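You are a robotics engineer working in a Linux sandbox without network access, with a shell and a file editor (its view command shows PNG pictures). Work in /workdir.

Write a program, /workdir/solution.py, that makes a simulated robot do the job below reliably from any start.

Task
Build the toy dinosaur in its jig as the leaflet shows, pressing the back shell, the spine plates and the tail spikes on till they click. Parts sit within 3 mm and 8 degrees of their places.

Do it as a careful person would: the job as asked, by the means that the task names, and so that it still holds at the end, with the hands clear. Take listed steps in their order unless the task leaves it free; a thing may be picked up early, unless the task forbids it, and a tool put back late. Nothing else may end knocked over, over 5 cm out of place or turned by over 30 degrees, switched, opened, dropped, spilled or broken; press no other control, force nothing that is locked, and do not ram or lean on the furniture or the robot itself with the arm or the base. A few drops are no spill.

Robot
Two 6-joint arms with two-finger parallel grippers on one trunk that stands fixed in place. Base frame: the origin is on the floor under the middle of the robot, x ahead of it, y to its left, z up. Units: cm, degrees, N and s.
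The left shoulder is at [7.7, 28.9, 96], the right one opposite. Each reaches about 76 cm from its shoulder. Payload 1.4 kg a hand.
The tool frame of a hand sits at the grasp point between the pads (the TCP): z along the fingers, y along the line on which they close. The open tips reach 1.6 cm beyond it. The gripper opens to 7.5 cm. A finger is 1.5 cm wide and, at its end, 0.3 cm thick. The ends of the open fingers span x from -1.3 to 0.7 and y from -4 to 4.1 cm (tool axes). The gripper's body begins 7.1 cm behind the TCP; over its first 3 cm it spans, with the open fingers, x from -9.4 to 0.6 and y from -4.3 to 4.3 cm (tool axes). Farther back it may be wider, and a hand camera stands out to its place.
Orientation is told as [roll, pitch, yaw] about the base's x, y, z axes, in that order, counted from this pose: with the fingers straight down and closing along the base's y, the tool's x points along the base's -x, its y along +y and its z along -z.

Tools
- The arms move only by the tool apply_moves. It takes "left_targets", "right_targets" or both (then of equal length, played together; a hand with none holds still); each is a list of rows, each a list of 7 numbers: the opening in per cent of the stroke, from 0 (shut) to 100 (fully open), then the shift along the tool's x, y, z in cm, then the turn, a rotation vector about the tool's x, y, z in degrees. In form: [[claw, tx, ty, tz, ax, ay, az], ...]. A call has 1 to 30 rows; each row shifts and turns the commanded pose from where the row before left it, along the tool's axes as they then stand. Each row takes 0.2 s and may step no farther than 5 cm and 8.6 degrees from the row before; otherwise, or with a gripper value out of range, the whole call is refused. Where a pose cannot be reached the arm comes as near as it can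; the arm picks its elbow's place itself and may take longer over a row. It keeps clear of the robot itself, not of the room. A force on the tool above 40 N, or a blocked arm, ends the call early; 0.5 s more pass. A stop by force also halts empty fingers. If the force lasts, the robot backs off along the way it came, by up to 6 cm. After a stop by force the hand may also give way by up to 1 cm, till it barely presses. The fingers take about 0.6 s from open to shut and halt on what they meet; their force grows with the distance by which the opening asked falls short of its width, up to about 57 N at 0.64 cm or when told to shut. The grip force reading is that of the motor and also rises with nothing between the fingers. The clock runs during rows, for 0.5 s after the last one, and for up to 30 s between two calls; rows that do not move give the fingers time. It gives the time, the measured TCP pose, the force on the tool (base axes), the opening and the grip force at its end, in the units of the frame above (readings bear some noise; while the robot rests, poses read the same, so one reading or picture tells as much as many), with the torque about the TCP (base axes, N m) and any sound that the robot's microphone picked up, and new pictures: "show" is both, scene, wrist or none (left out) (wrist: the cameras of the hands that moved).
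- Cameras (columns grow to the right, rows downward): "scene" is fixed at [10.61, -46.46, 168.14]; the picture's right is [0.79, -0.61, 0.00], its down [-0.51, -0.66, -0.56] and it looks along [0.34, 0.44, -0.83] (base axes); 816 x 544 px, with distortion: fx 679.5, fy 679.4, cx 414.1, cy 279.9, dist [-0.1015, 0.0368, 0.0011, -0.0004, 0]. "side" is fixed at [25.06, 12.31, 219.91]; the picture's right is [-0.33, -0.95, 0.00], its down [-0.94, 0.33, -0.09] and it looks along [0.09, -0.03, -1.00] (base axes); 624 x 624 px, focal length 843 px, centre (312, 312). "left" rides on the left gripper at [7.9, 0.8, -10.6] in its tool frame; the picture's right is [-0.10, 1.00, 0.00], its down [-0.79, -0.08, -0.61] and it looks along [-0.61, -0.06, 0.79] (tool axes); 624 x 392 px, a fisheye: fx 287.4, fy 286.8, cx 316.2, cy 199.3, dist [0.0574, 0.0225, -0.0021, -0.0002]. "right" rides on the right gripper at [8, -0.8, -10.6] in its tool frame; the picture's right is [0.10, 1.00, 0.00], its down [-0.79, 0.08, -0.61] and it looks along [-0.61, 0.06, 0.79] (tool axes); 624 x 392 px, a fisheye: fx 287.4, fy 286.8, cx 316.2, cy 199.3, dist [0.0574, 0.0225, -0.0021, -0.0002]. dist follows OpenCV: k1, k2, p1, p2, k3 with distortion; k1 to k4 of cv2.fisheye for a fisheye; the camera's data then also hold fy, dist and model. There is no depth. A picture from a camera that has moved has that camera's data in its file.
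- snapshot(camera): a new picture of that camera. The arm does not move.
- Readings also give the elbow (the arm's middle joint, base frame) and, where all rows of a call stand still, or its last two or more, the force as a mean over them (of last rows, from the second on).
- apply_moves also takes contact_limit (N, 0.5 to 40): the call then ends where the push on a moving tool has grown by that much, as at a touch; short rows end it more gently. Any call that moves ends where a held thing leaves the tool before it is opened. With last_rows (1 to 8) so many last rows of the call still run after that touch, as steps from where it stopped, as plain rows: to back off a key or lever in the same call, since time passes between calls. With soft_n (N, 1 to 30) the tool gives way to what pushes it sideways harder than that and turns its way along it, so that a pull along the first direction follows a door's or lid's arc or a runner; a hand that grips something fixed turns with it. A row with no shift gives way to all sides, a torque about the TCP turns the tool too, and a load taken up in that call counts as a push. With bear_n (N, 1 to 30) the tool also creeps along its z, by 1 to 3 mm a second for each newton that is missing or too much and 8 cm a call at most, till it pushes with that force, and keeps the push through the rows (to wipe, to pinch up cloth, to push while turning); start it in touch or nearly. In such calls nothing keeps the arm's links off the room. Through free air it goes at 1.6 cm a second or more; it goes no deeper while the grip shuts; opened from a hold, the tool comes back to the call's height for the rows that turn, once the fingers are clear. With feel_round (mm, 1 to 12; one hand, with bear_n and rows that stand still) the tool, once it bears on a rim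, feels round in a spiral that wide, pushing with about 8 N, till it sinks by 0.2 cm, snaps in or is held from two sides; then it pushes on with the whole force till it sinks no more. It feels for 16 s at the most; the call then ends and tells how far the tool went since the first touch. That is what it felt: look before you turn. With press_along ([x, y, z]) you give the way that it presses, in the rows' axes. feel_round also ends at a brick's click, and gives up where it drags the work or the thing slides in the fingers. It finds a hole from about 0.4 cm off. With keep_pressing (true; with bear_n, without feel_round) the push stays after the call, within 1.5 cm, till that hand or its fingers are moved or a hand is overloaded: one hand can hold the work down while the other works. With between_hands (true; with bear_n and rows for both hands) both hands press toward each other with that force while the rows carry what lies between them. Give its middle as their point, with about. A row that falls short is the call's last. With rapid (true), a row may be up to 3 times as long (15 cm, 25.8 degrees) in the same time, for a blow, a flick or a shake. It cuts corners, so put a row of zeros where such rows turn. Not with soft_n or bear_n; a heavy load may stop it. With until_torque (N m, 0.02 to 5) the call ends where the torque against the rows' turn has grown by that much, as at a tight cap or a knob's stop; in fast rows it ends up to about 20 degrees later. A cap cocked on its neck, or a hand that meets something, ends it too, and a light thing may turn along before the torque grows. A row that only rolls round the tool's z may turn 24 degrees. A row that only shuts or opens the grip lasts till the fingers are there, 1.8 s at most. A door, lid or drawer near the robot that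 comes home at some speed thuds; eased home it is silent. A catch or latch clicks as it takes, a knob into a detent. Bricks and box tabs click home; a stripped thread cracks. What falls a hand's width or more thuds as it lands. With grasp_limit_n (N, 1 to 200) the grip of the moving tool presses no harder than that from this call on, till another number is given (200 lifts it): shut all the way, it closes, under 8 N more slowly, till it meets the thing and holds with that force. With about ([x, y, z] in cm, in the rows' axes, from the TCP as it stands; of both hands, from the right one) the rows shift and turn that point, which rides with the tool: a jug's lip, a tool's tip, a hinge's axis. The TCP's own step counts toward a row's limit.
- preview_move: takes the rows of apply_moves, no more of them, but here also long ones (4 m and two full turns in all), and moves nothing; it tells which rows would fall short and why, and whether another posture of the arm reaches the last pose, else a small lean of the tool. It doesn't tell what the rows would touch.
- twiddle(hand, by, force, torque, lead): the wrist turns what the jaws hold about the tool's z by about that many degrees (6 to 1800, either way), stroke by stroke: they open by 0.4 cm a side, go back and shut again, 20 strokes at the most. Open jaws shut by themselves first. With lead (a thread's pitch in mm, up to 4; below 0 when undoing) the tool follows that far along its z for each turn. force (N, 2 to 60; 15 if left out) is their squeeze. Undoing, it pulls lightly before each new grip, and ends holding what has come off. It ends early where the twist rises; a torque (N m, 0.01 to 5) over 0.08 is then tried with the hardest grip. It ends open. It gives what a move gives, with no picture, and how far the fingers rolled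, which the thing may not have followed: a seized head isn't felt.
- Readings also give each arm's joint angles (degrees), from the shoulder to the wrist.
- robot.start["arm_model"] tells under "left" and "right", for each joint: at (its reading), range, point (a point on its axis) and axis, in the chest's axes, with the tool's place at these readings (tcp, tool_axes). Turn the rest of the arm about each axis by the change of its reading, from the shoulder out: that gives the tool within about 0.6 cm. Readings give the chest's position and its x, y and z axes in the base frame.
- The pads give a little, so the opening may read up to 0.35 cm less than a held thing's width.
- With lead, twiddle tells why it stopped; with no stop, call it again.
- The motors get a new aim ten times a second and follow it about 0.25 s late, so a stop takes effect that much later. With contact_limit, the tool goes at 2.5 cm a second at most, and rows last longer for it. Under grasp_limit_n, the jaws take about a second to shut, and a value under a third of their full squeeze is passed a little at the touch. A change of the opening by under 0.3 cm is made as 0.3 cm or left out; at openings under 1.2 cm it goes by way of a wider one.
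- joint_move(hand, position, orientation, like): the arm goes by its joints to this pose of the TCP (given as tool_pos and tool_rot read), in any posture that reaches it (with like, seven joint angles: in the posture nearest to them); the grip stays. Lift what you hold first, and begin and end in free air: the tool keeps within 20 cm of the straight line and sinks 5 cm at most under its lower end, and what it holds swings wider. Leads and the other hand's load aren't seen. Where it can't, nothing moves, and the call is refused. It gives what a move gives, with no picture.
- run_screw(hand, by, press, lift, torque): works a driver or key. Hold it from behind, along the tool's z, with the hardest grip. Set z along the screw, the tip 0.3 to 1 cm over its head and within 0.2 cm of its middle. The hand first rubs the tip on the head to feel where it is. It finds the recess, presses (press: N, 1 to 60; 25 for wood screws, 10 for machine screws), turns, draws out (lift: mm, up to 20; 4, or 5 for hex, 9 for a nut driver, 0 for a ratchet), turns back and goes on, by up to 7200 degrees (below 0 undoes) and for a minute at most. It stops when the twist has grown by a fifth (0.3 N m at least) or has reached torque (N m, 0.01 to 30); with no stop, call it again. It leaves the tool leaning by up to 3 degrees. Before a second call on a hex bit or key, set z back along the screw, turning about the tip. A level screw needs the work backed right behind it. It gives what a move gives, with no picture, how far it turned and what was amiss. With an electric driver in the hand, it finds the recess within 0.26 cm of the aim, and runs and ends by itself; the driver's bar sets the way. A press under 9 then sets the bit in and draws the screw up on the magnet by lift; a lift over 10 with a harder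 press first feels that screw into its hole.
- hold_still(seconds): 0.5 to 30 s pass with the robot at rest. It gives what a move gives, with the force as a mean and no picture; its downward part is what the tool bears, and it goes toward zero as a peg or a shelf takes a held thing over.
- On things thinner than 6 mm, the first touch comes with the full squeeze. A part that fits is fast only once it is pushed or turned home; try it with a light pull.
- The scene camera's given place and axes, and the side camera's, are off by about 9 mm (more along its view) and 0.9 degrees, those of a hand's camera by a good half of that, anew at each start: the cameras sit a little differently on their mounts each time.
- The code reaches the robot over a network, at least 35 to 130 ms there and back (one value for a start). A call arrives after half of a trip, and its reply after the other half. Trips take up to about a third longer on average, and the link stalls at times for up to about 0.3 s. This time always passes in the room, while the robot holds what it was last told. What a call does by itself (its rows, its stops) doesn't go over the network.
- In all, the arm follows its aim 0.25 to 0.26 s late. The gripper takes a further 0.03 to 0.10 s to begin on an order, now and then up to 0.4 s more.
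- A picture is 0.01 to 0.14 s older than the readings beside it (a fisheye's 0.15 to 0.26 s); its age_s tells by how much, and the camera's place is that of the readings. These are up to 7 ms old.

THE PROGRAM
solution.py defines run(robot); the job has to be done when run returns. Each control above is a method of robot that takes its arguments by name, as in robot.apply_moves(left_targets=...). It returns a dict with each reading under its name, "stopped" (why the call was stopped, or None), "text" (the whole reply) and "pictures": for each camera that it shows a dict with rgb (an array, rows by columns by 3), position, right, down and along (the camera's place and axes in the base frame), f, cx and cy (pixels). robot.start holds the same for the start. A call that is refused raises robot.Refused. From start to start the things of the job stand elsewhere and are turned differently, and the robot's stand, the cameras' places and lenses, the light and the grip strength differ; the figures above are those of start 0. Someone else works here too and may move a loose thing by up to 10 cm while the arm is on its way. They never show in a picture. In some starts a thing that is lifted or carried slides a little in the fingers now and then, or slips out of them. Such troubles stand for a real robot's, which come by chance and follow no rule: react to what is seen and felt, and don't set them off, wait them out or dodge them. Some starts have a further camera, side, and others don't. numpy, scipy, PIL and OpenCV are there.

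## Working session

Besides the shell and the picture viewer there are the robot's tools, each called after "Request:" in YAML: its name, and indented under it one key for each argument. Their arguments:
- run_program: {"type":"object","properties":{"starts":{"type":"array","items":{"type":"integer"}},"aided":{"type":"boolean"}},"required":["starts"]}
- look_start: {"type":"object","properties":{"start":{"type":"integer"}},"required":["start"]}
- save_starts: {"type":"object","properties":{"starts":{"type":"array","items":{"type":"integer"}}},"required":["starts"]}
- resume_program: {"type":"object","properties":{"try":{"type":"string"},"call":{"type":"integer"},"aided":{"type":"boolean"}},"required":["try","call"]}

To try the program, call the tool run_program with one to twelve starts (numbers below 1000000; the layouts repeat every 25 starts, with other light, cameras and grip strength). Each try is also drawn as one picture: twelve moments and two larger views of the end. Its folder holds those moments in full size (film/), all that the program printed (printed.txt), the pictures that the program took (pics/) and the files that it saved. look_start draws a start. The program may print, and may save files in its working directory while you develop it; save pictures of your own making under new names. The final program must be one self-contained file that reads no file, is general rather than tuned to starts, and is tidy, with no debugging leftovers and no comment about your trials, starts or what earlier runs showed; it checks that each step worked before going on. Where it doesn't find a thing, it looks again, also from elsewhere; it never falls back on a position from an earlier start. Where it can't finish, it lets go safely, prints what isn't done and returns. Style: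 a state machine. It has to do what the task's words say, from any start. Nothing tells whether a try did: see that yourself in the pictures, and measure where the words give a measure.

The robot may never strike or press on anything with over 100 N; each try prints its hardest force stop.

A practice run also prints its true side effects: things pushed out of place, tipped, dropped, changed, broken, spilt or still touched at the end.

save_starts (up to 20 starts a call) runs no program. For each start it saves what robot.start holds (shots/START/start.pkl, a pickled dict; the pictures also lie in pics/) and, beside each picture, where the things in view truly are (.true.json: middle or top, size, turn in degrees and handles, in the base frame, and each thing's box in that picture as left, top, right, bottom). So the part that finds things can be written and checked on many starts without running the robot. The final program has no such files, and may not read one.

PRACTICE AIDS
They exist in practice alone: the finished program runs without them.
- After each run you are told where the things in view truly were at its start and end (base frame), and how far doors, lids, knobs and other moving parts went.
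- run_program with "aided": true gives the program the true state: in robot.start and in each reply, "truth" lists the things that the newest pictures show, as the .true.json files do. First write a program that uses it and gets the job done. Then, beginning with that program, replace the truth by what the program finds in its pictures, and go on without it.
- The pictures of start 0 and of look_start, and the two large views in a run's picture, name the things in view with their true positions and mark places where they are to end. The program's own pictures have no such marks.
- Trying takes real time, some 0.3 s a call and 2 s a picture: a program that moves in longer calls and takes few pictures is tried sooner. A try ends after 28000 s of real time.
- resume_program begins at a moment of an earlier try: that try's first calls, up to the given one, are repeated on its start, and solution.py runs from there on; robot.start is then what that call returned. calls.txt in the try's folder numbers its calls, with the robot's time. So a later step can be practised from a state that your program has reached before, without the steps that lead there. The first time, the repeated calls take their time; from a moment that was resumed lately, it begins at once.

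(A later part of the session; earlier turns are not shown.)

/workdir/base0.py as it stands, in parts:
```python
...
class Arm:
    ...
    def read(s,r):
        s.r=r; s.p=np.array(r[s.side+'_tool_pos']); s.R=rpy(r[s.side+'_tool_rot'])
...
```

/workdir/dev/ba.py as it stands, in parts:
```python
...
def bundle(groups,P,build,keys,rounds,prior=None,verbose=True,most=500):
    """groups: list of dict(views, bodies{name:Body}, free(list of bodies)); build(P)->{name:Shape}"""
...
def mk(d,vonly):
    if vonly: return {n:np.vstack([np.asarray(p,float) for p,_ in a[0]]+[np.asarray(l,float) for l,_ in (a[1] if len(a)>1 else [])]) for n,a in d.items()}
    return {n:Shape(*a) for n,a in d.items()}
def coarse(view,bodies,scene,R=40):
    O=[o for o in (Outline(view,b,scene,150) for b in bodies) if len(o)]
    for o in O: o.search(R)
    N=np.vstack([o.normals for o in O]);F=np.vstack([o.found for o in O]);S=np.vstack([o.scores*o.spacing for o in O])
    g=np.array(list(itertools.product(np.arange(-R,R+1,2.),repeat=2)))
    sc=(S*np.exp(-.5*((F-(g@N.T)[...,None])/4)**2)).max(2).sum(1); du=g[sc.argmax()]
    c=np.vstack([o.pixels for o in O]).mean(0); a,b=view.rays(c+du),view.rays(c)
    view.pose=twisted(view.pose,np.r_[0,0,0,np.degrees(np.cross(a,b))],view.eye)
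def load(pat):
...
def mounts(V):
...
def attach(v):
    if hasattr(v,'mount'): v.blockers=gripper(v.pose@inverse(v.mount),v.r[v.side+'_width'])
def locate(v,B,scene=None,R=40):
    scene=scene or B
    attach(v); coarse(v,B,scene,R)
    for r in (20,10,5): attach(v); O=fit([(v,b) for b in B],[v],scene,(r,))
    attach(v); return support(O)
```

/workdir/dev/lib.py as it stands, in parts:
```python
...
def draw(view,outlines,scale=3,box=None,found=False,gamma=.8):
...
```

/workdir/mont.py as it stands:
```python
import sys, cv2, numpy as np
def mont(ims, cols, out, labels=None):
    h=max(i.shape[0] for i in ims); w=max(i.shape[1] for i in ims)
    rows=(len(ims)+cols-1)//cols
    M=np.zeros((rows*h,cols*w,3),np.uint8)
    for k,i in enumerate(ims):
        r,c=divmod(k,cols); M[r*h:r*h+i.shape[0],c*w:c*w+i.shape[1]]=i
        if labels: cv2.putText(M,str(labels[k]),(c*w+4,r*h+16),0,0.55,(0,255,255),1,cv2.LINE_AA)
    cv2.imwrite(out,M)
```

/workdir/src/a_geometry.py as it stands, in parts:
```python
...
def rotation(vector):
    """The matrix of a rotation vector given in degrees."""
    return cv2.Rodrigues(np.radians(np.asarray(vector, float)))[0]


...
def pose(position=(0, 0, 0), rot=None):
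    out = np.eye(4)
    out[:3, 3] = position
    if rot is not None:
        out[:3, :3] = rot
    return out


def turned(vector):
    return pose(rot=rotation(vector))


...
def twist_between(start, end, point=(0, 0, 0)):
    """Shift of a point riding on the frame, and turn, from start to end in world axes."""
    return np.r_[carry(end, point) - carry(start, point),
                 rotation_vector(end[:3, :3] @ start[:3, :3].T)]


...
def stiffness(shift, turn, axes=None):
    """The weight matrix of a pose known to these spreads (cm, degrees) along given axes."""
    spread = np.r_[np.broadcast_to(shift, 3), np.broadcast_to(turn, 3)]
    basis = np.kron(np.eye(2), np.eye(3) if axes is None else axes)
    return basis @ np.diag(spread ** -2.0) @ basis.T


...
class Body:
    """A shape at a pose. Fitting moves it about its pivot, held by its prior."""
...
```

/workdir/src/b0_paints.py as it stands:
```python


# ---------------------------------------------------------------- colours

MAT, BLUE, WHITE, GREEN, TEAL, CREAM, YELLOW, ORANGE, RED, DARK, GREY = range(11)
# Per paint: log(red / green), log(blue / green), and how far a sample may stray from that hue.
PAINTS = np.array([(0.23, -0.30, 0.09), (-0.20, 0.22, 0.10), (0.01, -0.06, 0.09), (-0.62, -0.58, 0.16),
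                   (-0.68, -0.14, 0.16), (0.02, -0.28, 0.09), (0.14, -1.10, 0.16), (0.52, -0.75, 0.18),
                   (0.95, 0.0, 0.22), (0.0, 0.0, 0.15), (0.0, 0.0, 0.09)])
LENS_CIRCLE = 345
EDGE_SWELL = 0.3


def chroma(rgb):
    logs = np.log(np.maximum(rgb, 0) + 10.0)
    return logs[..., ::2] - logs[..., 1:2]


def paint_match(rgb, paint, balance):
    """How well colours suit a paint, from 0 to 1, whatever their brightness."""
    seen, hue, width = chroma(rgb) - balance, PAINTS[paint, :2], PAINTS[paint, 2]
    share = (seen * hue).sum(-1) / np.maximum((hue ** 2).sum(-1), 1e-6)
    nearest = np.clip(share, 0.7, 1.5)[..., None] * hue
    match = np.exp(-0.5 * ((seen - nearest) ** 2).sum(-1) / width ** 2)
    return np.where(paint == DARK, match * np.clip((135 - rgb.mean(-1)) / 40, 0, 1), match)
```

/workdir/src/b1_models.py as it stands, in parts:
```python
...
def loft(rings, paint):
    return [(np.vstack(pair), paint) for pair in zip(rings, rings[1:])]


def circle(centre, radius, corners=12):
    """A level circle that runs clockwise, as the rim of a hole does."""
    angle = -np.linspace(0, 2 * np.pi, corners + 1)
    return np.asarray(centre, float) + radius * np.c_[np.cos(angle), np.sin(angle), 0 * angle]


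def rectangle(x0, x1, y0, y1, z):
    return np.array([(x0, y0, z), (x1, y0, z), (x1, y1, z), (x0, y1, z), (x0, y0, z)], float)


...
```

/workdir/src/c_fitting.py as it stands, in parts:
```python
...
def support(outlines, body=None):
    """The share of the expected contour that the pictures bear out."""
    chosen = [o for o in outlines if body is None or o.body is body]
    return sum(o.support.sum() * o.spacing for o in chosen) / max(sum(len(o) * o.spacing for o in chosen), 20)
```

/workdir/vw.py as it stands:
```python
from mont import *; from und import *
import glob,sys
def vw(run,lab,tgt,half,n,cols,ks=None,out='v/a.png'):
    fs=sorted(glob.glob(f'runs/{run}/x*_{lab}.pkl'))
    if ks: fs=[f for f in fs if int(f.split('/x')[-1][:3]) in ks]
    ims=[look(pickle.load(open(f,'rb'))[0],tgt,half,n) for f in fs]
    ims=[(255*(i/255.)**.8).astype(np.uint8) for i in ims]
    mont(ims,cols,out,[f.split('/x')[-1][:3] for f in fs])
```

View /workdir/v/a.png

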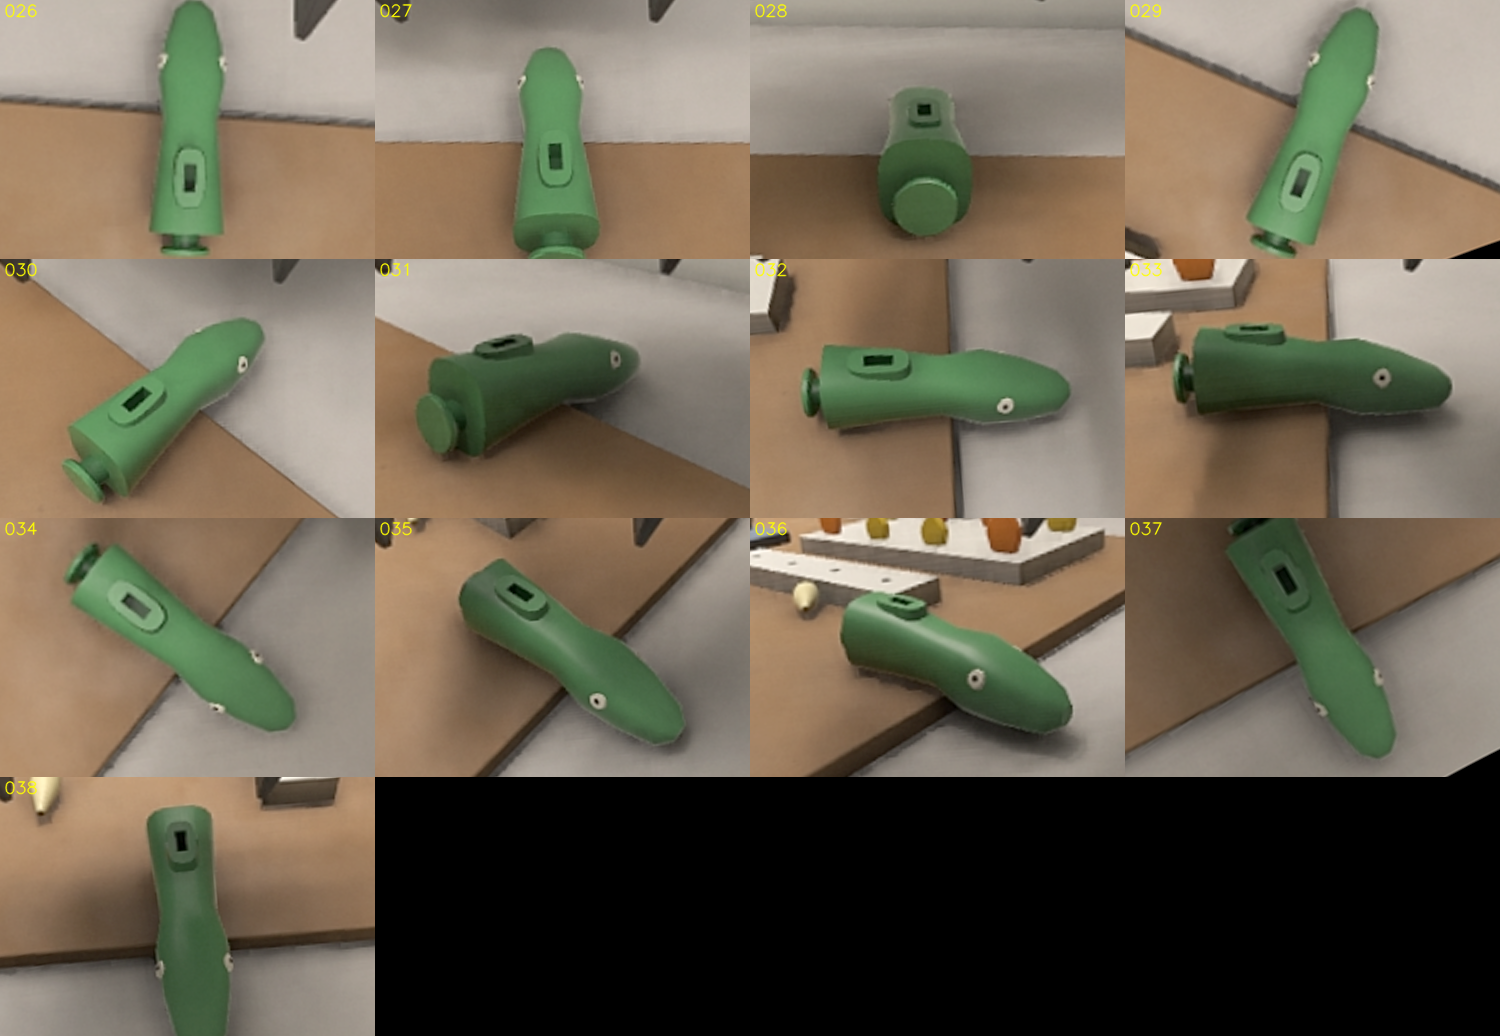

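View /workdir/v/b.png

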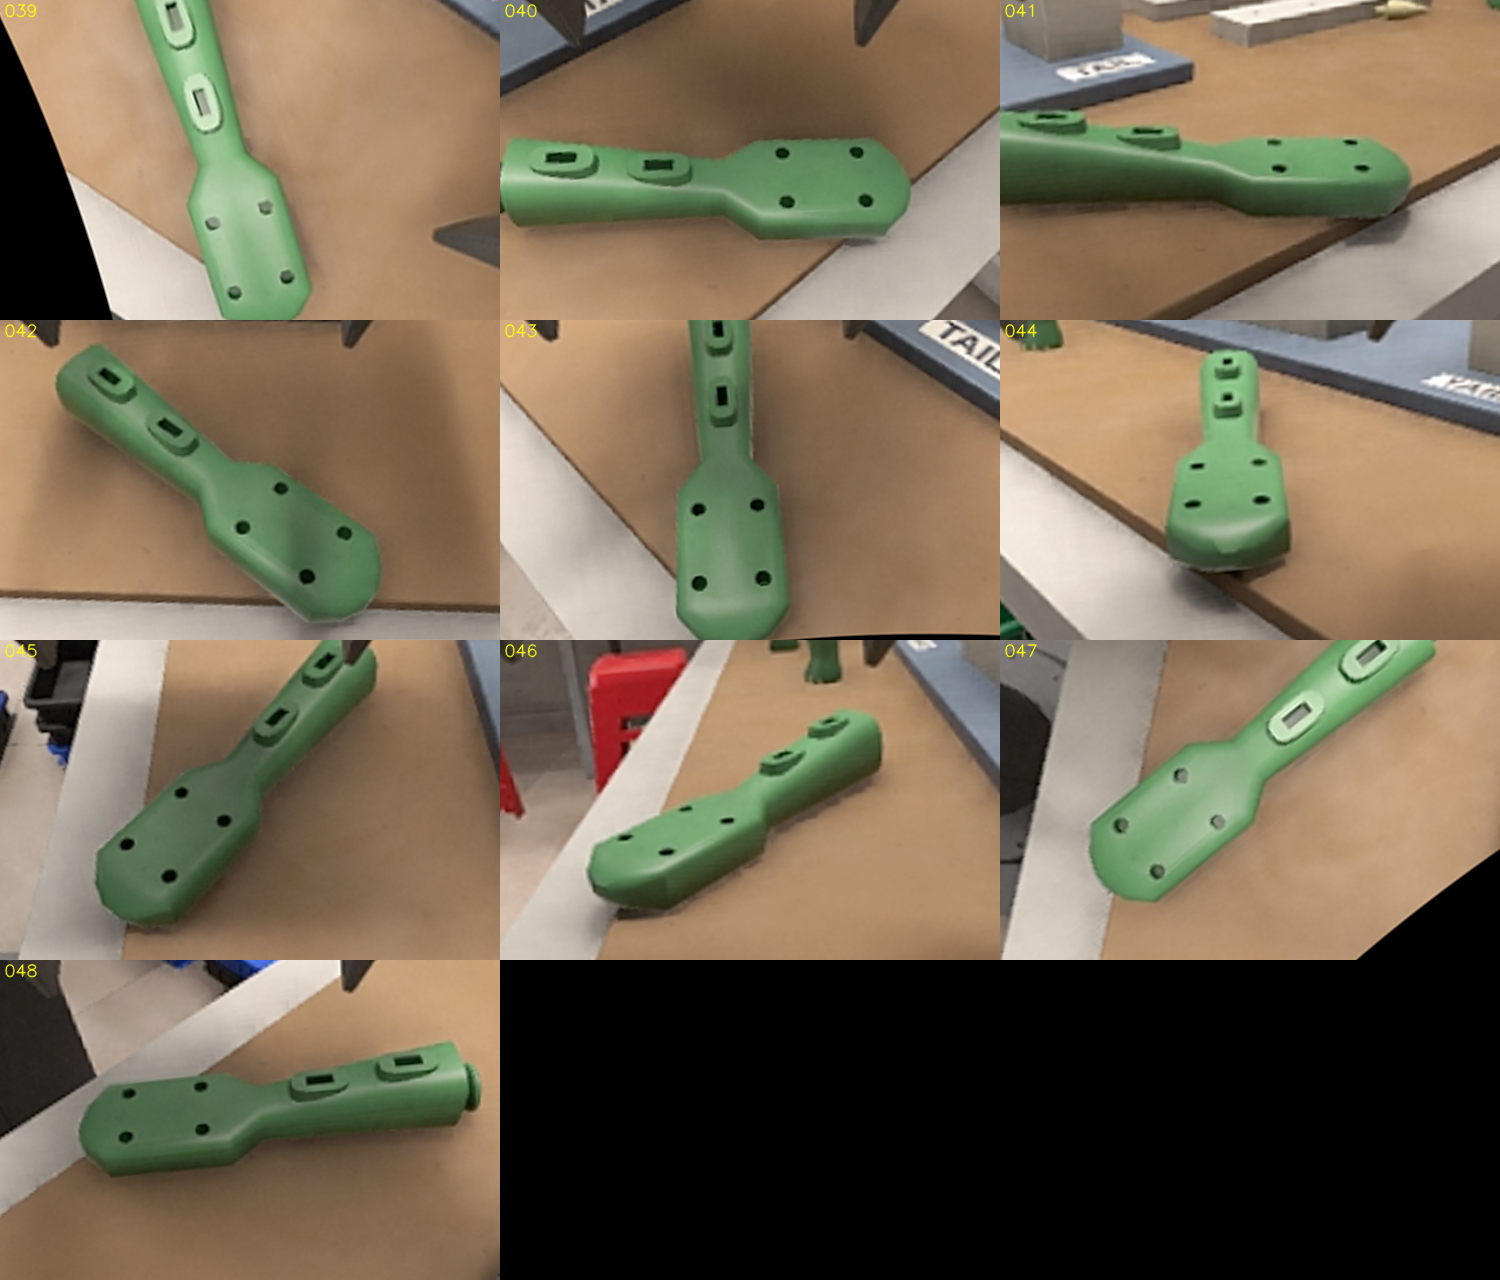

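```bash
cd /workdir && python3 -c "
from vw import *
vw('006_start11','back',(47.9,36.4,74.9),(8.5,5.2),500,3)
vw('007_start11','spikeA',(44.5,-36,73.4),(2.6,2.2),250,6,out='v/b.png')"
```

```text
(no output)
```

View /workdir/v/a.png

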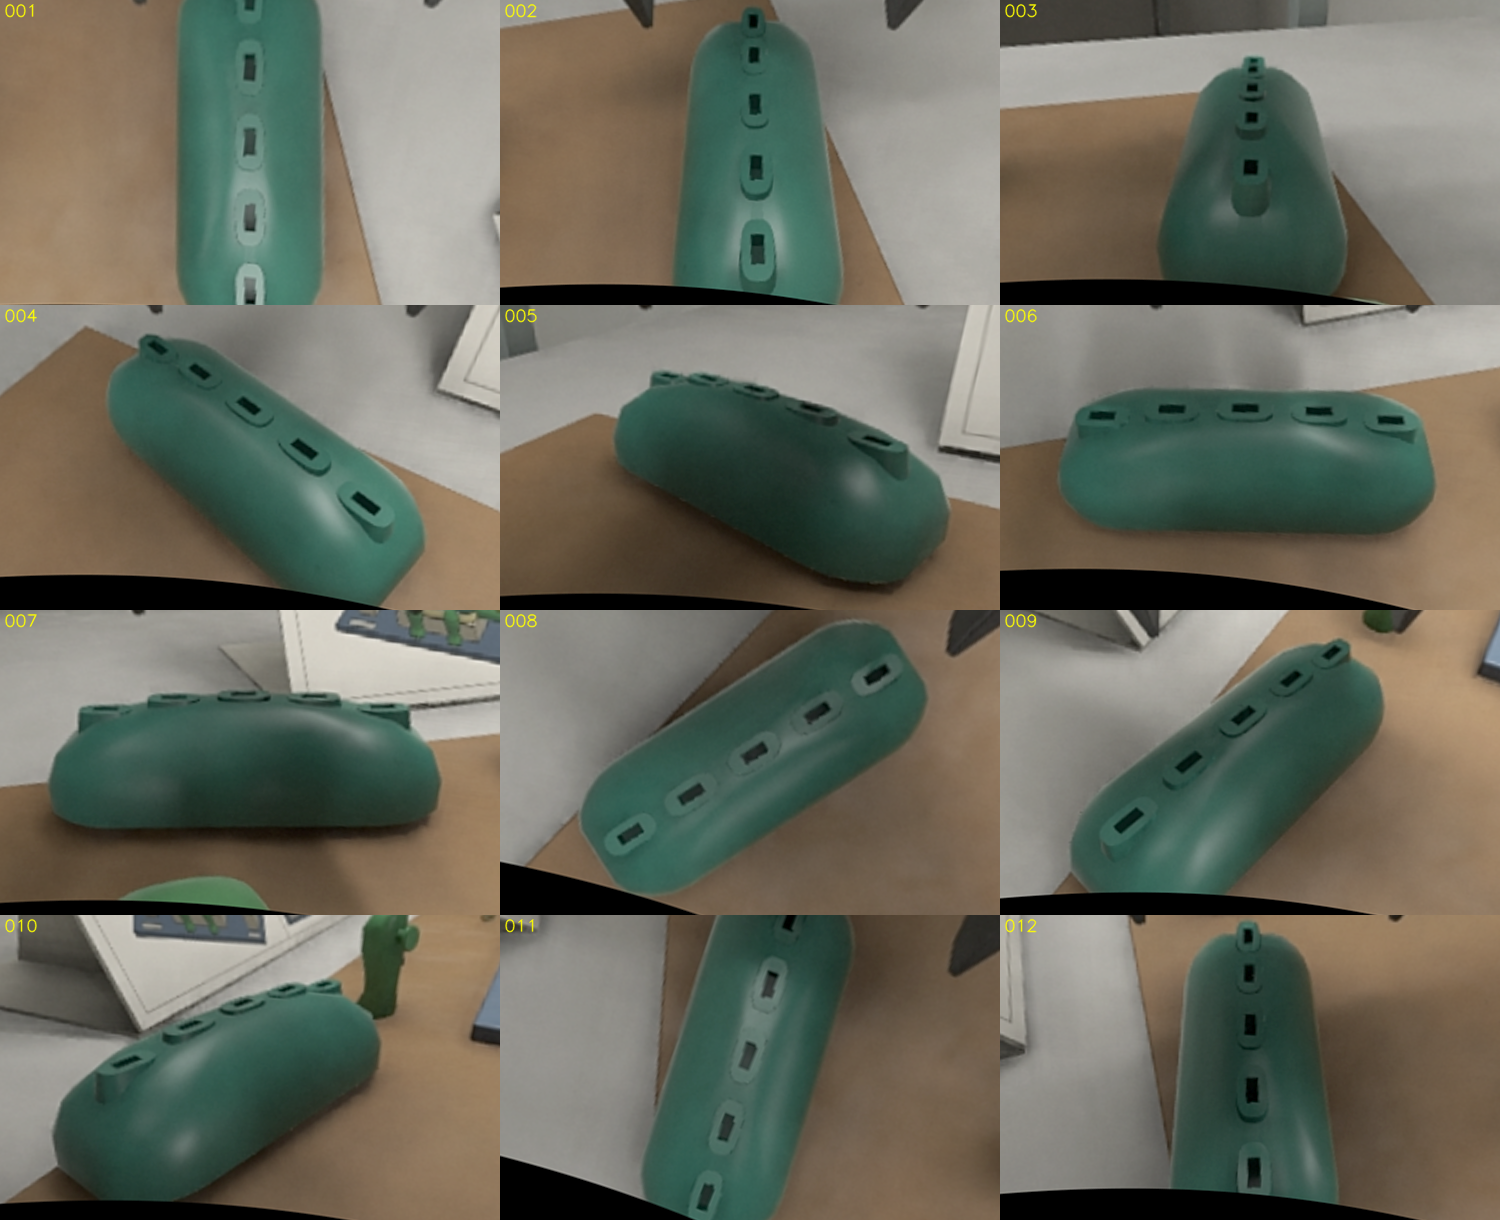

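View /workdir/v/b.png

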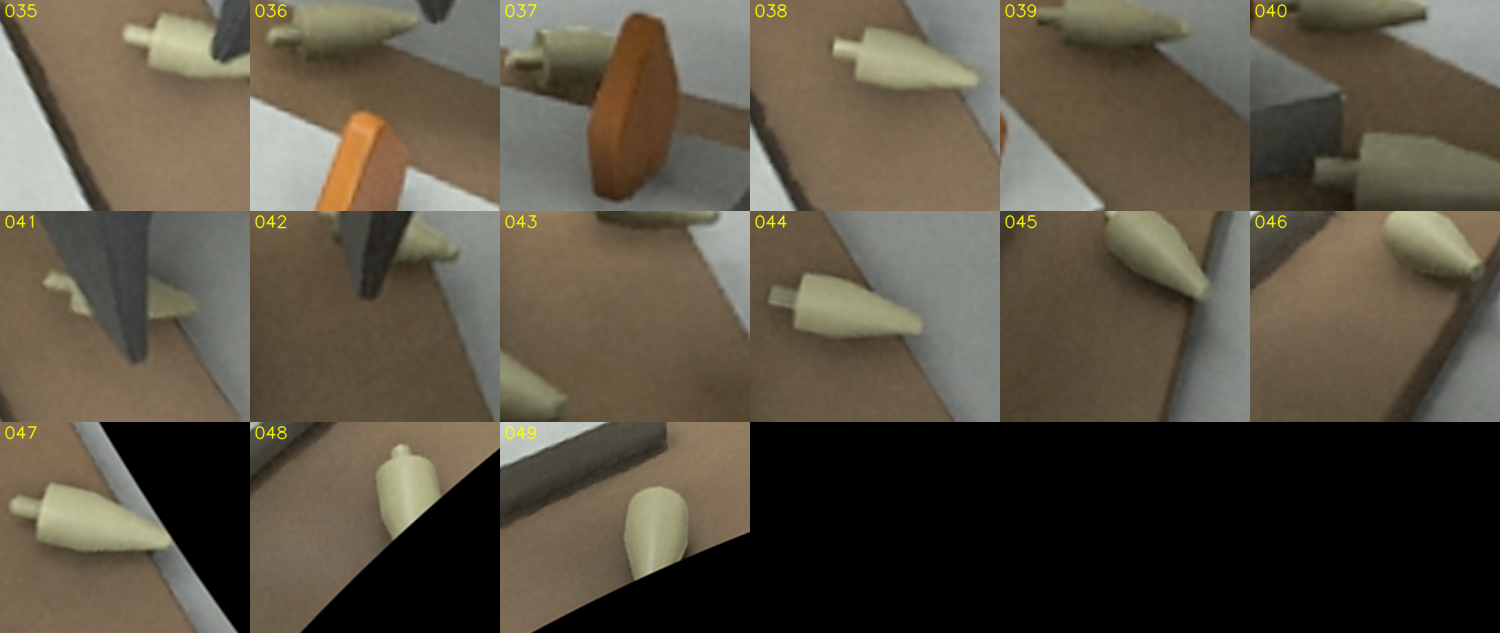

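```bash
cd /workdir/dev && cat >> ../src/b1_models.py <<'E'


def oval(a, b, power=2.0, corners=16):
    """A superellipse with these half axes, as rows of two coordinates."""
    angle = np.linspace(0, 2 * np.pi, corners, endpoint=False)
    ring = np.c_[np.cos(angle), np.sin(angle)].round(9)
    return np.sign(ring) * np.abs(ring) ** (2 / power) * [a, b]


def section(x, half_width, bottom, top, power=2.0, corners=16):
    ring = oval(half_width, (top - bottom) / 2, power, corners) + [0, (top + bottom) / 2]
    return np.insert(ring, 0, x, axis=1)


def level(z, half_depth, half_width, power=2.0, corners=16, x=0.0, y=0.0):
    return np.insert(oval(half_depth, half_width, power, corners) + [x, y], 2, z, axis=1)


def stud(height, neck, reach, flange, thickness):
    """A flanged stud that stands out along -x."""
    return [(np.vstack([section(x, radius, height - radius, height + radius) for x in ends]), GREEN)
            for radius, ends in ((neck, (0.05, -reach)), (flange, (-reach, -reach - thickness)))]
E
cat > stat.py <<'E'
from ba import *
import m_static
PS=pickle.load(open('/workdir/dev/static2.pkl','rb'))[0]; SS=m_static.build(PS)
def static(x,y): return [Body(SS[n],pose((x,y,72.8)),n) for n in SS]
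E
mv stat.py statics.py
cat > m_parts.py <<'E'
from statics import *
def T(x,y,z,yaw): return pose((x,y,z),rotation(Z*yaw))
def boss(P,x,z,paint): return (np.vstack([level(h,P['bl'],P['bw'],P['bn'],12,x) for h in (z,z-1.2)]),paint)
def slot(P,x,z): return (rectangle(x-P['sl'],x+P['sl'],-P['sw'],P['sw'],z)[::-1],Z)
BP=dict(bl=.95,bw=.48,bn=2.8,sl=.44,sw=.19)
def table(P,name,cols,rows):
    for i,r in enumerate(rows):
        for c,v in zip(cols,r): P[f'{c}{i}']=v
    P['_n']=len(rows)
def rows_of(P,cols): return [[P[f'{c}{i}'] for c in cols] for i in range(P['_n'])]
M={}
# leg
P=dict(n=2.5,sz=4.5,neck=.3,reach=.62,fl=.62,th=.2)
table(P,'leg','zab',[(0,.8,1.05),(.5,.85,1.12),(1.3,.7,.9),(2.4,.72,.98),(3.4,.82,1.22),(4.3,.87,1.35),(5.2,.65,.95),(5.7,.2,.35)])
def leg(P): return (loft([level(z,a,b,P['n'],20,a) for z,a,b in rows_of(P,'zab')],GREEN)+stud(P['sz'],P['neck'],P['reach'],P['fl'],P['th']),)
M['leg']=P,leg,'006_start7/x*leg.pkl',(51,14.75),T(40.6,23,72.8,129)@pose((-.45,0,0)),['z0']
# head
P=dict(BP,n=2.6,sz=1.2,neck=.42,reach=.45,fl=.78,th=.2,bx=1.9,bz=2.7,ex=5.7,ez=1.6,ey=1.0)
table(P,'head','xwlh',[(0,1.15,0,2.55),(2,1.02,0,2.35),(3.8,.87,0.0,2.1),(5,1.05,0,2.35),(6.4,.95,.1,2.0),(7.4,.62,.3,1.5),(7.8,.25,.6,1.1)])
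def head(P): return (loft([section(*r,P['n'],20) for r in rows_of(P,'xwlh')],GREEN)+stud(P['sz'],P['neck'],P['reach'],P['fl'],P['th'])+[boss(P,P['bx'],P['bz'],GREEN)],[slot(P,P['bx'],P['bz'])])
M['head']=P,head,'006_start7/x*head.pkl',(51,14.75),T(44.7,-32.1,72.65,-88)@turned(Y*3)@pose((-3.55,0,0)),['x0','l0','l3']
# tail
P=dict(BP,n=2.6,n2=4,sz=1.2,neck=.42,reach=.45,fl=.78,th=.2,bx=1.9,bz=2.6,cx=4.6,cz=2.1,hx0=8.4,hx1=10.7,hy=.9,hr=.21,hz=1.3)
table(P,'tail','xwlh',[(0,1.15,0,2.5),(3.3,.95,0,1.95),(6.6,.72,0,1.35),(7.7,1.55,0,1.3),(11.1,1.6,0,1.3),(11.9,.95,.1,1.1),(12.2,.3,.4,.8)])
def tail(P): return (loft([section(*r,P['n' if i<3 else 'n2'],20) for i,r in enumerate(rows_of(P,'xwlh'))],GREEN)+stud(P['sz'],P['neck'],P['reach'],P['fl'],P['th'])+[boss(P,P['bx'],P['bz'],GREEN),boss(P,P['cx'],P['cz'],GREEN)],
   [slot(P,P['bx'],P['bz']),slot(P,P['cx'],P['cz'])]+[(circle((P[k],s*P['hy'],P['hz']),P['hr']),Z) for k in ('hx0','hx1') for s in (1,-1)])
M['tail']=P,tail,'006_start7/x*tail.pkl',(51,14.75),T(37.3,1.5,72.8,-129)@pose((-5.75,0,0)),['x0','l0','l1','l2','l3','l4']
# back
P=dict(BP,n=2.4,bx1=2.4,bx2=4.8,bz0=3.6,bz1=3.5,bz2=3.2)
table(P,'back','xwh',[(0,2.7,3.4),(2,2.7,3.3),(3.6,2.68,3.),(4.9,2.5,2.5),(5.9,2.05,1.9),(6.8,1.2,1.1)])
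def dome(x,w,h,n):
    s=section(x,w,-h,h,n,24); return s[:13]
def back(P):
    R=rows_of(P,'xwh'); R=[(-x,w,h) for x,w,h in R[:0:-1]]+R
    B=[(0,P['bz0'])]+[(s*P['bx%d'%k],P['bz%d'%k]) for k in (1,2) for s in (1,-1)]
    return (loft([dome(*r,P['n']) for r in R],TEAL)+[boss(P,x,z,TEAL) for x,z in B],[slot(P,x,z) for x,z in B])
M['back']=P,back,'006_start11/x*back.pkl',(36,9.75),T(47.9,36.4,73.4,-103),['x0']
# belly
P=dict(n=3,d=.8,n0=2.95,n1=3.85,e=.55,p0=2.15,p1=4.5,pw=2.25,qw=1.1,q1=6.45,hx=1.35,hy=1.55,hr=.22)
table(P,'belly','xwh',[(0,2.7,2.6),(4.2,2.7,2.6),(5.1,2.45,2.5),(5.9,2.05,2.2),(6.45,1.55,1.8),(6.8,.9,1.4)])
def belly(P):
    R=np.array(rows_of(P,'xwh')); d=P['d']; n=P['n']
    def side(x,z): w,h=(np.interp(abs(x),R[:,0],R[:,k]) for k in (1,2)); return w*max(1-(abs(z)/h)**n,0)**(1/n)
    base=[(sx*x,sy*side(x,d+(h-d)*s),-d-(h-d)*s) for x,w,h in R[1:] for s in (0,.3,.6,.85,.97) for sx in (1,-1) for sy in (1,-1)]
    mid=[(sx*P['n0'],sy*side(P['n0'],z),z) for z in (0,-d) for sx in (1,-1) for sy in (1,-1)]
    xs=[P['n1'],*R[1:,0]]
    corner=np.array([(x,side(x,z),z) for x in xs for z in (0,-d)]+[(x,P['e'],z) for x in (P['n1'],R[-1,0]) for z in (0,-d)])
    pcs=[(np.array(base),CREAM),(np.array(mid),CREAM)]+[(corner*[sx,sy,1],CREAM) for sx in (1,-1) for sy in (1,-1)]
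    p=type('p',(),P)
    a=np.array([(p.p0,0),(p.p0,p.pw),(p.n0,p.pw),(p.n0,side(p.n0,0)),(0,R[0,1])])
    b=np.array([(p.n1,p.pw),(p.p1,p.pw),(p.p1,p.qw),(p.q1,p.qw),(p.q1,p.e),(R[-1,0],p.e)]+[(x,side(x,0)) for x in xs[::-1]]+[(p.n1,p.pw)])
    rims=[(np.c_[l*[sx,sy],np.zeros(len(l))][::sx*sy],Z) for l in (a,b) for sx in (1,-1) for sy in (1,-1)]
    rims+=[(circle((sx*p.hx,sy*p.hy,0),p.hr),Z) for sx in (1,-1) for sy in (1,-1)]
    return pcs,rims
M['belly']=P,belly,'006_start7/x*belly.pkl',(51,14.75),T(51.5,39.5,75.4,-86),['x0','w0','h0']
P=dict(pr=.18,pl=.6)
table(P,'spike','zr',[(0,.57),(.9,.57),(2.4,.15)])
def spike(P): return ([(np.vstack([level(z,r,r) for z,r in rows_of(P,'zr')]),CREAM),(np.vstack([level(z,P['pr'],P['pr'],2,8) for z in (0,-P['pl'])]),CREAM)],)
M['spike']=P,spike,'007_start11/x*spikeA.pkl',(36,9.75),T(44.8,-35.6,73.38,-65)@turned(Y*90),['z0']
def run(name,rounds=((8,2),(6,1.5),(5,1.2),(4,.8),(4,.8),(4,.8)),size=375,cols=4):
    P,fn,pat,jig,T0,fixed=M[name]
    V=load(pat); B=static(*jig); mounts(V)
    allv=load(pat.split('/')[0]+'/x*.pkl')
    for v in V: v.balance=np.median([w.balance for w in allv if w.side==v.side],0)
    build=lambda P,vonly=False: mk({name:fn(P)},vonly)
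    part=Body(build(P)[name],T0,name); flat=name not in('head','spike')
    part.prior=(T0,stiffness((.15,.15,.01 if flat and name!='back' else .2),(.02,.02,1) if flat else 3))
    sup=[locate(v,B+[part]) for v in V]
    for v in V: v.prior=(v.pose.copy(),stiffness(2,4))
    fit([(v,b) for v in V for b in B+[part]],V+[part],B+[part],(14,8))
    print(name,np.round(sup,2))
    O=bundle([dict(views=V,bodies=B+[part],free=[part])],P,build,[k for k in P if k not in fixed and k[0]!='_'],rounds)
    print('pose',twist_between(T0,part.pose),part.pose[:3,3],[round(support([o for o in O if o.view is v],part),2) for v in V])
    mont([draw(v,[o for o in O if o.view is v and o.body is part],size) for v in V if any(o.view is v and o.body is part for o in O)][:12],cols,'../v/a.png')
    pickle.dump(P,open(f'P_{name}.pkl','wb'))
if __name__=='__main__':
    run(sys.argv[1])
E
time python3 m_parts.py leg
```

```text
leg [0.49 0.63 0.58 0.61 0.59 0.46 0.63 0.58 0.47 0.68 0.58 0.16 0.65 0.6 ]
reach 8 rms 0.684 support 0.620
reach 6 rms 0.548 support 0.612
reach 5 rms 0.468 support 0.605
reach 4 rms 0.343 support 0.588
reach 4 rms 0.337 support 0.594
reach 4 rms 0.333 support 0.595
n 2.618(0.04), sz 4.647, neck 0.654, reach 0.425, fl 0.405, th 0.256, a0 0.824, b0 1.271, z1 0.092, a1 0.851, b1 1.315, z2 1.405(0.04), a2 0.701, b2 0.872, z3 2.373(0.05), a3 0.757, b3 0.913, z4 3.450(0.03), a4 0.910, b4 1.132, z5 4.663, a5 0.908, b5 1.190, z6 5.471, a6 0.693, b6 0.765, z7 5.644, a7 0.608(0.03), b7 0.667
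pose [ -0.027  -0.135   0.001  -0.001   0.013 -10.367] [40.856 22.515 72.801] [np.float64(0.02), np.float64(0.29), np.float64(0.28), np.float64(0.28), np.float64(0.29), np.float64(0.23), np.float64(0.37), np.float64(0.21), np.float64(0.23), np.float64(0.36), np.float64(0.32), np.float64(0.28), np.float64(0.38), np.float64(0.29)]
real	0m8.060s
user	0m7.479s
sys	0m0.312s
```

View /workdir/v/a.png

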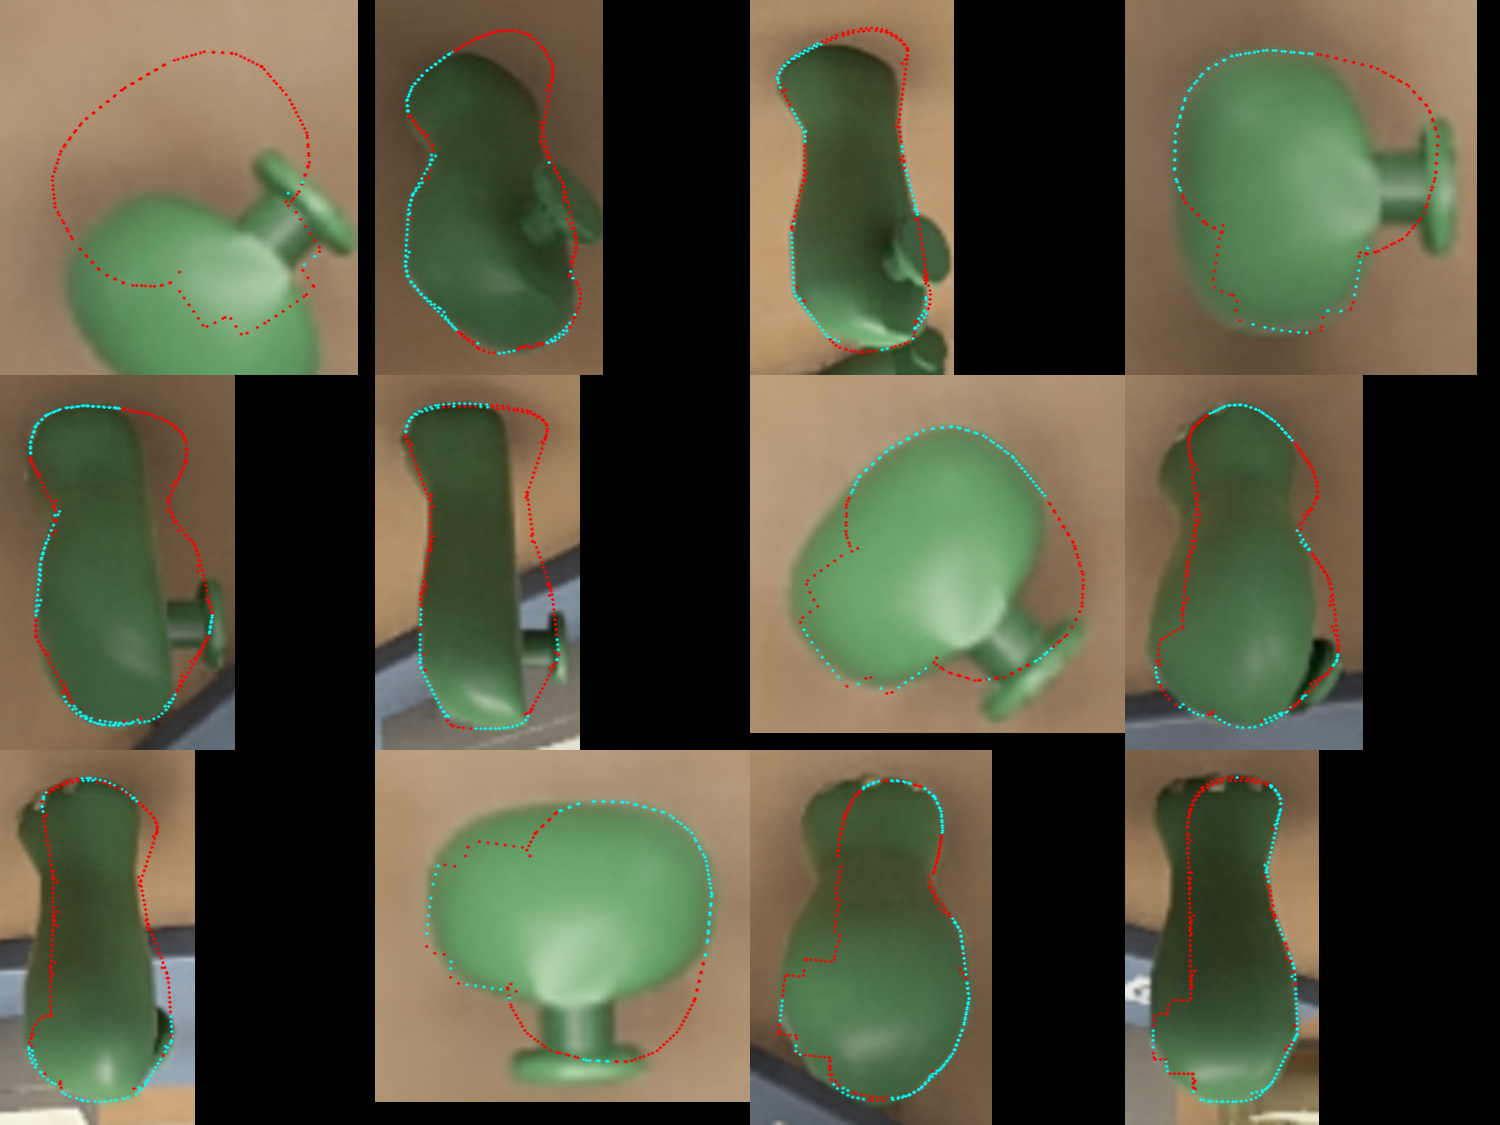

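```bash
cd /workdir/dev && sed -i 's/T(40.6,23,72.8,129)@pose((-.45,0,0))/T(40.6,23,72.8,219)@pose((-.5,0,0))/; s/(4.3,.87,1.35)/(4.3,.92,1.25)/' m_parts.py && sed -i 's/\[round(support(\[o for o in O if o.view is v\],part),2) for v in V\]/np.round([support([o for o in O if o.view is v],part) for v in V],2)/' m_parts.py && python3 m_parts.py leg
```

```text
leg [0.51 0.66 0.58 0.61 0.6  0.45 0.61 0.61 0.5  0.7  0.57 0.17 0.7  0.62]
reach 8 rms 0.504 support 0.671
reach 6 rms 0.403 support 0.665
reach 5 rms 0.357 support 0.658
reach 4 rms 0.298 support 0.637
reach 4 rms 0.299 support 0.636
reach 4 rms 0.301 support 0.634
n 2.622(0.03), sz 4.346, neck 0.346, reach 0.539, fl 0.618, th 0.207, a0 0.953, b0 1.132, z1 0.084, a1 0.974, b1 1.182, z2 1.380(0.03), a2 0.769, b2 0.895, z3 2.344(0.04), a3 0.795, b3 0.970, z4 3.533, a4 0.879, b4 1.286, z5 4.666, a5 0.888, b5 1.289, z6 5.356, a6 0.705, b6 0.976, z7 5.701, a7 0.394(0.02), b7 0.401(0.03)
pose [ 0.095  0.118  0.003 -0.015  0.014  0.588] [41.084 23.432 72.803] [0.06 0.5  0.45 0.77 0.49 0.38 0.83 0.45 0.43 0.86 0.47 0.44 0.86 0.47]
```

View /workdir/v/a.png

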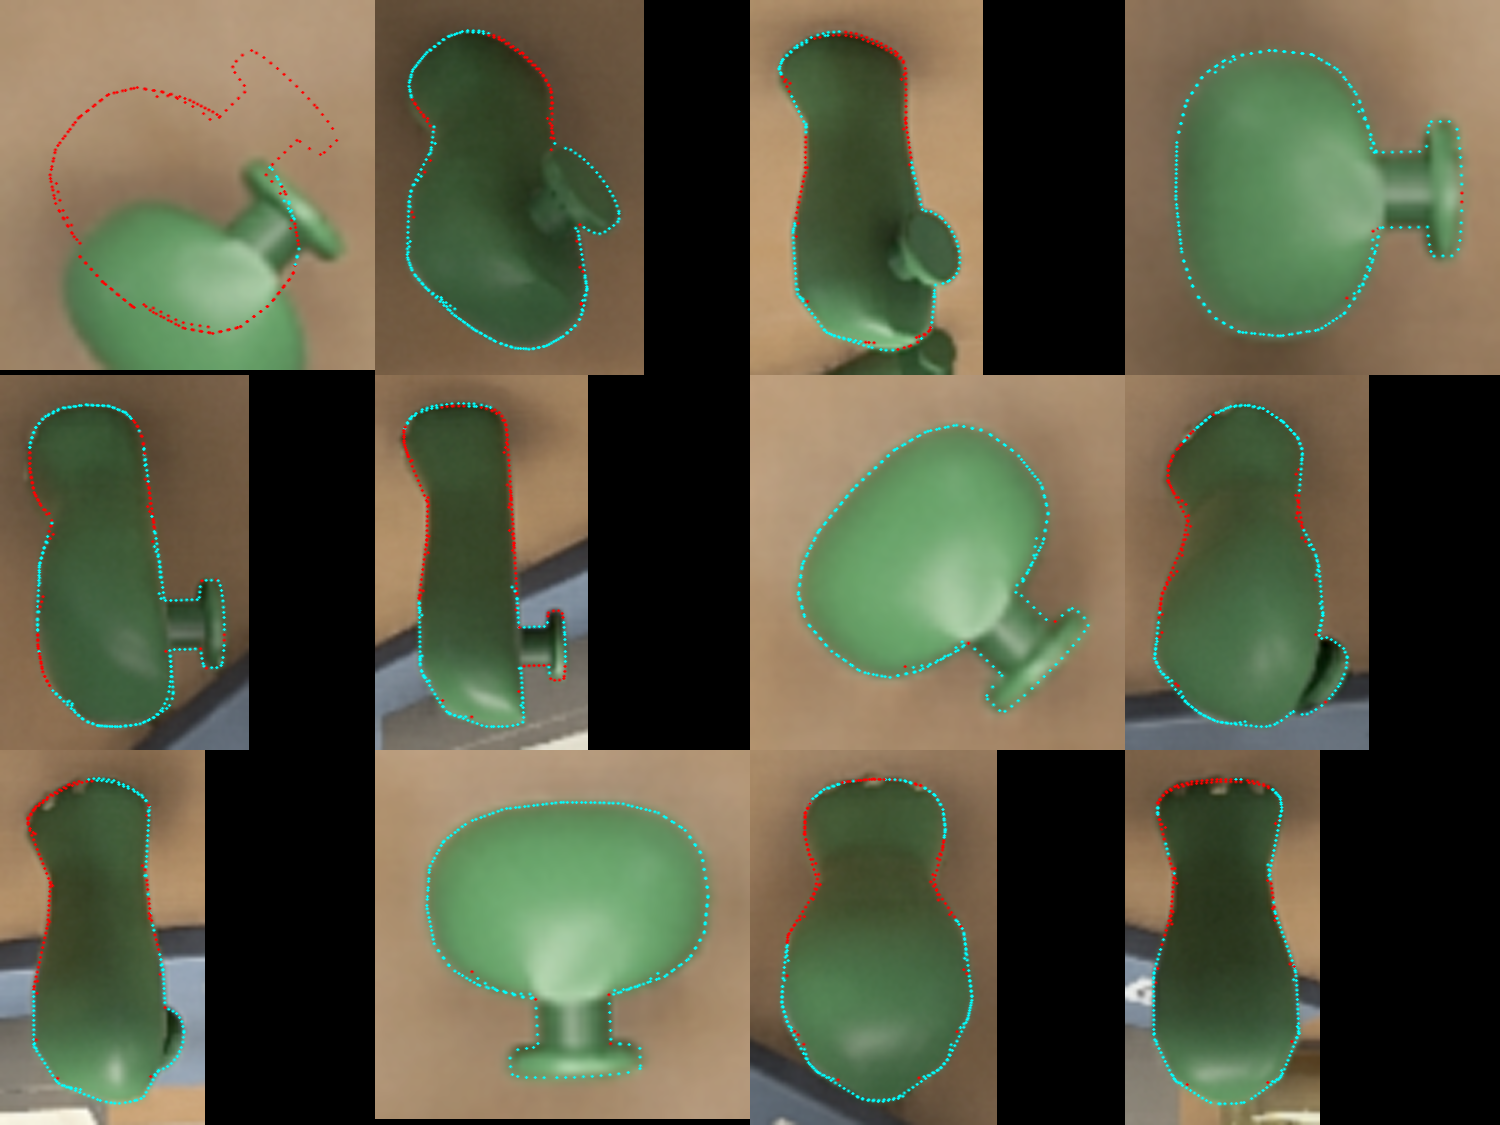

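```bash
cd /workdir/dev && python3 - <<'E'
s=open('../src/b0_paints.py').read()
s=s.replace("(-0.62, -0.58, 0.16)","(-0.55, -0.58, 0.28)").replace("(-0.68, -0.14, 0.16)","(-0.62, -0.16, 0.25)").replace("(0.02, -0.28, 0.09)","(0.03, -0.33, 0.11)").replace("0.7, 1.5","0.65, 1.7")
open('../src/b0_paints.py','w').write(s)
s=open('m_parts.py').read()
s=s.replace("    for v in V: v.prior=(v.pose.copy(),stiffness(2,4))\n","""    for v in V:
        v.prior=(v.pose.copy(),stiffness(2,4)); O=fit([(v,b) for b in B+[part]],[v],B+[part],(5,))
        if support(O,part)<.25:
            keep=v.pose; coarse(v,[part],B+[part],50); v.prior=(v.pose.copy(),stiffness(1,3)); fit([(v,part)],[v],B+[part],(16,8)); attach(v); O2=fit([(v,b) for b in B+[part]],[v],B+[part],(12,5))
            if support(O2,part)<support(O,part): v.pose=keep
""")
s=s.replace("table(P,'leg','zab',[(0,.8,1.05),(.5,.85,1.12),(1.3,.7,.9),(2.4,.72,.98),(3.4,.82,1.22),(4.3,.92,1.25),(5.2,.65,.95),(5.7,.2,.35)])","table(P,'leg','zab',[(0,.92,1.1),(.45,.95,1.15),(1.3,.77,.9),(2.4,.8,.98),(3.5,.88,1.28),(4.66,.89,1.29),(5.35,.7,.97),(5.7,.39,.4)])")
open('m_parts.py','w').write(s)
E
python3 m_parts.py leg | tail -3; cp ../v/a.png ../v/b.png;  python3 m_parts.py head
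```

```text
reach 4 rms 0.298 support 0.678
n 2.608(0.02), sz 4.342, neck 0.347, reach 0.540, fl 0.618, th 0.208, a0 0.963, b0 1.137, z1 0.098, a1 0.985, b1 1.185, z2 1.386(0.03), a2 0.767, b2 0.893, z3 2.331(0.03), a3 0.798, b3 0.969, z4 3.558, a4 0.884, b4 1.292, z5 4.673, a5 0.887, b5 1.289, z6 5.348, a6 0.705, b6 0.983, z7 5.701, a7 0.394(0.03), b7 0.401(0.03)
pose [ 0.095  0.114  0.003 -0.015  0.019  0.564] [41.084 23.429 72.803] [0.78 0.67 0.62 0.77 0.63 0.58 0.79 0.62 0.59 0.79 0.61 0.6  0.79 0.63]
head [0.67 0.65 0.67 0.7  0.66 0.6  0.63 0.56 0.63 0.62 0.54 0.72 0.55]
reach 8 rms 0.436 support 0.734
reach 6 rms 0.344 support 0.730
reach 5 rms 0.307 support 0.721
reach 4 rms 0.277 support 0.697
reach 4 rms 0.278 support 0.697
reach 4 rms 0.277 support 0.698
bl 0.910(0.02), bw 0.502, bn 2.752(0.20), sl 0.429, sw 0.180, n 2.833(0.04), sz 1.039, neck 0.452, reach 0.522, fl 0.774, th 0.198, bx 1.712, bz 2.679, ex 5.700(0.25), ez 1.600(0.25), ey 1.000(0.25), w0 1.194, h0 2.581, x1 2.079(0.02), w1 0.995, l1 0.320, h1 2.422(0.02), x2 3.627, w2 0.865, l2 0.379, h2 2.119, x3 4.887, w3 1.074, h3 2.237, x4 6.412, w4 0.915, l4 0.049, h4 1.747, x5 7.481, w5 0.630, l5 0.150(0.02), h5 1.274, x6 7.812, w6 0.240(0.03), l6 0.438(0.04), h6 0.972(0.03)
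pose [ 0.02   0.037 -0.034  0.567 -0.127 -0.473] [ 44.596 -28.52   72.802] [0.73 0.71 0.53 0.74 0.64 0.5  0.64 0.62 0.72 0.66 0.56 0.68 0.6 ]
```

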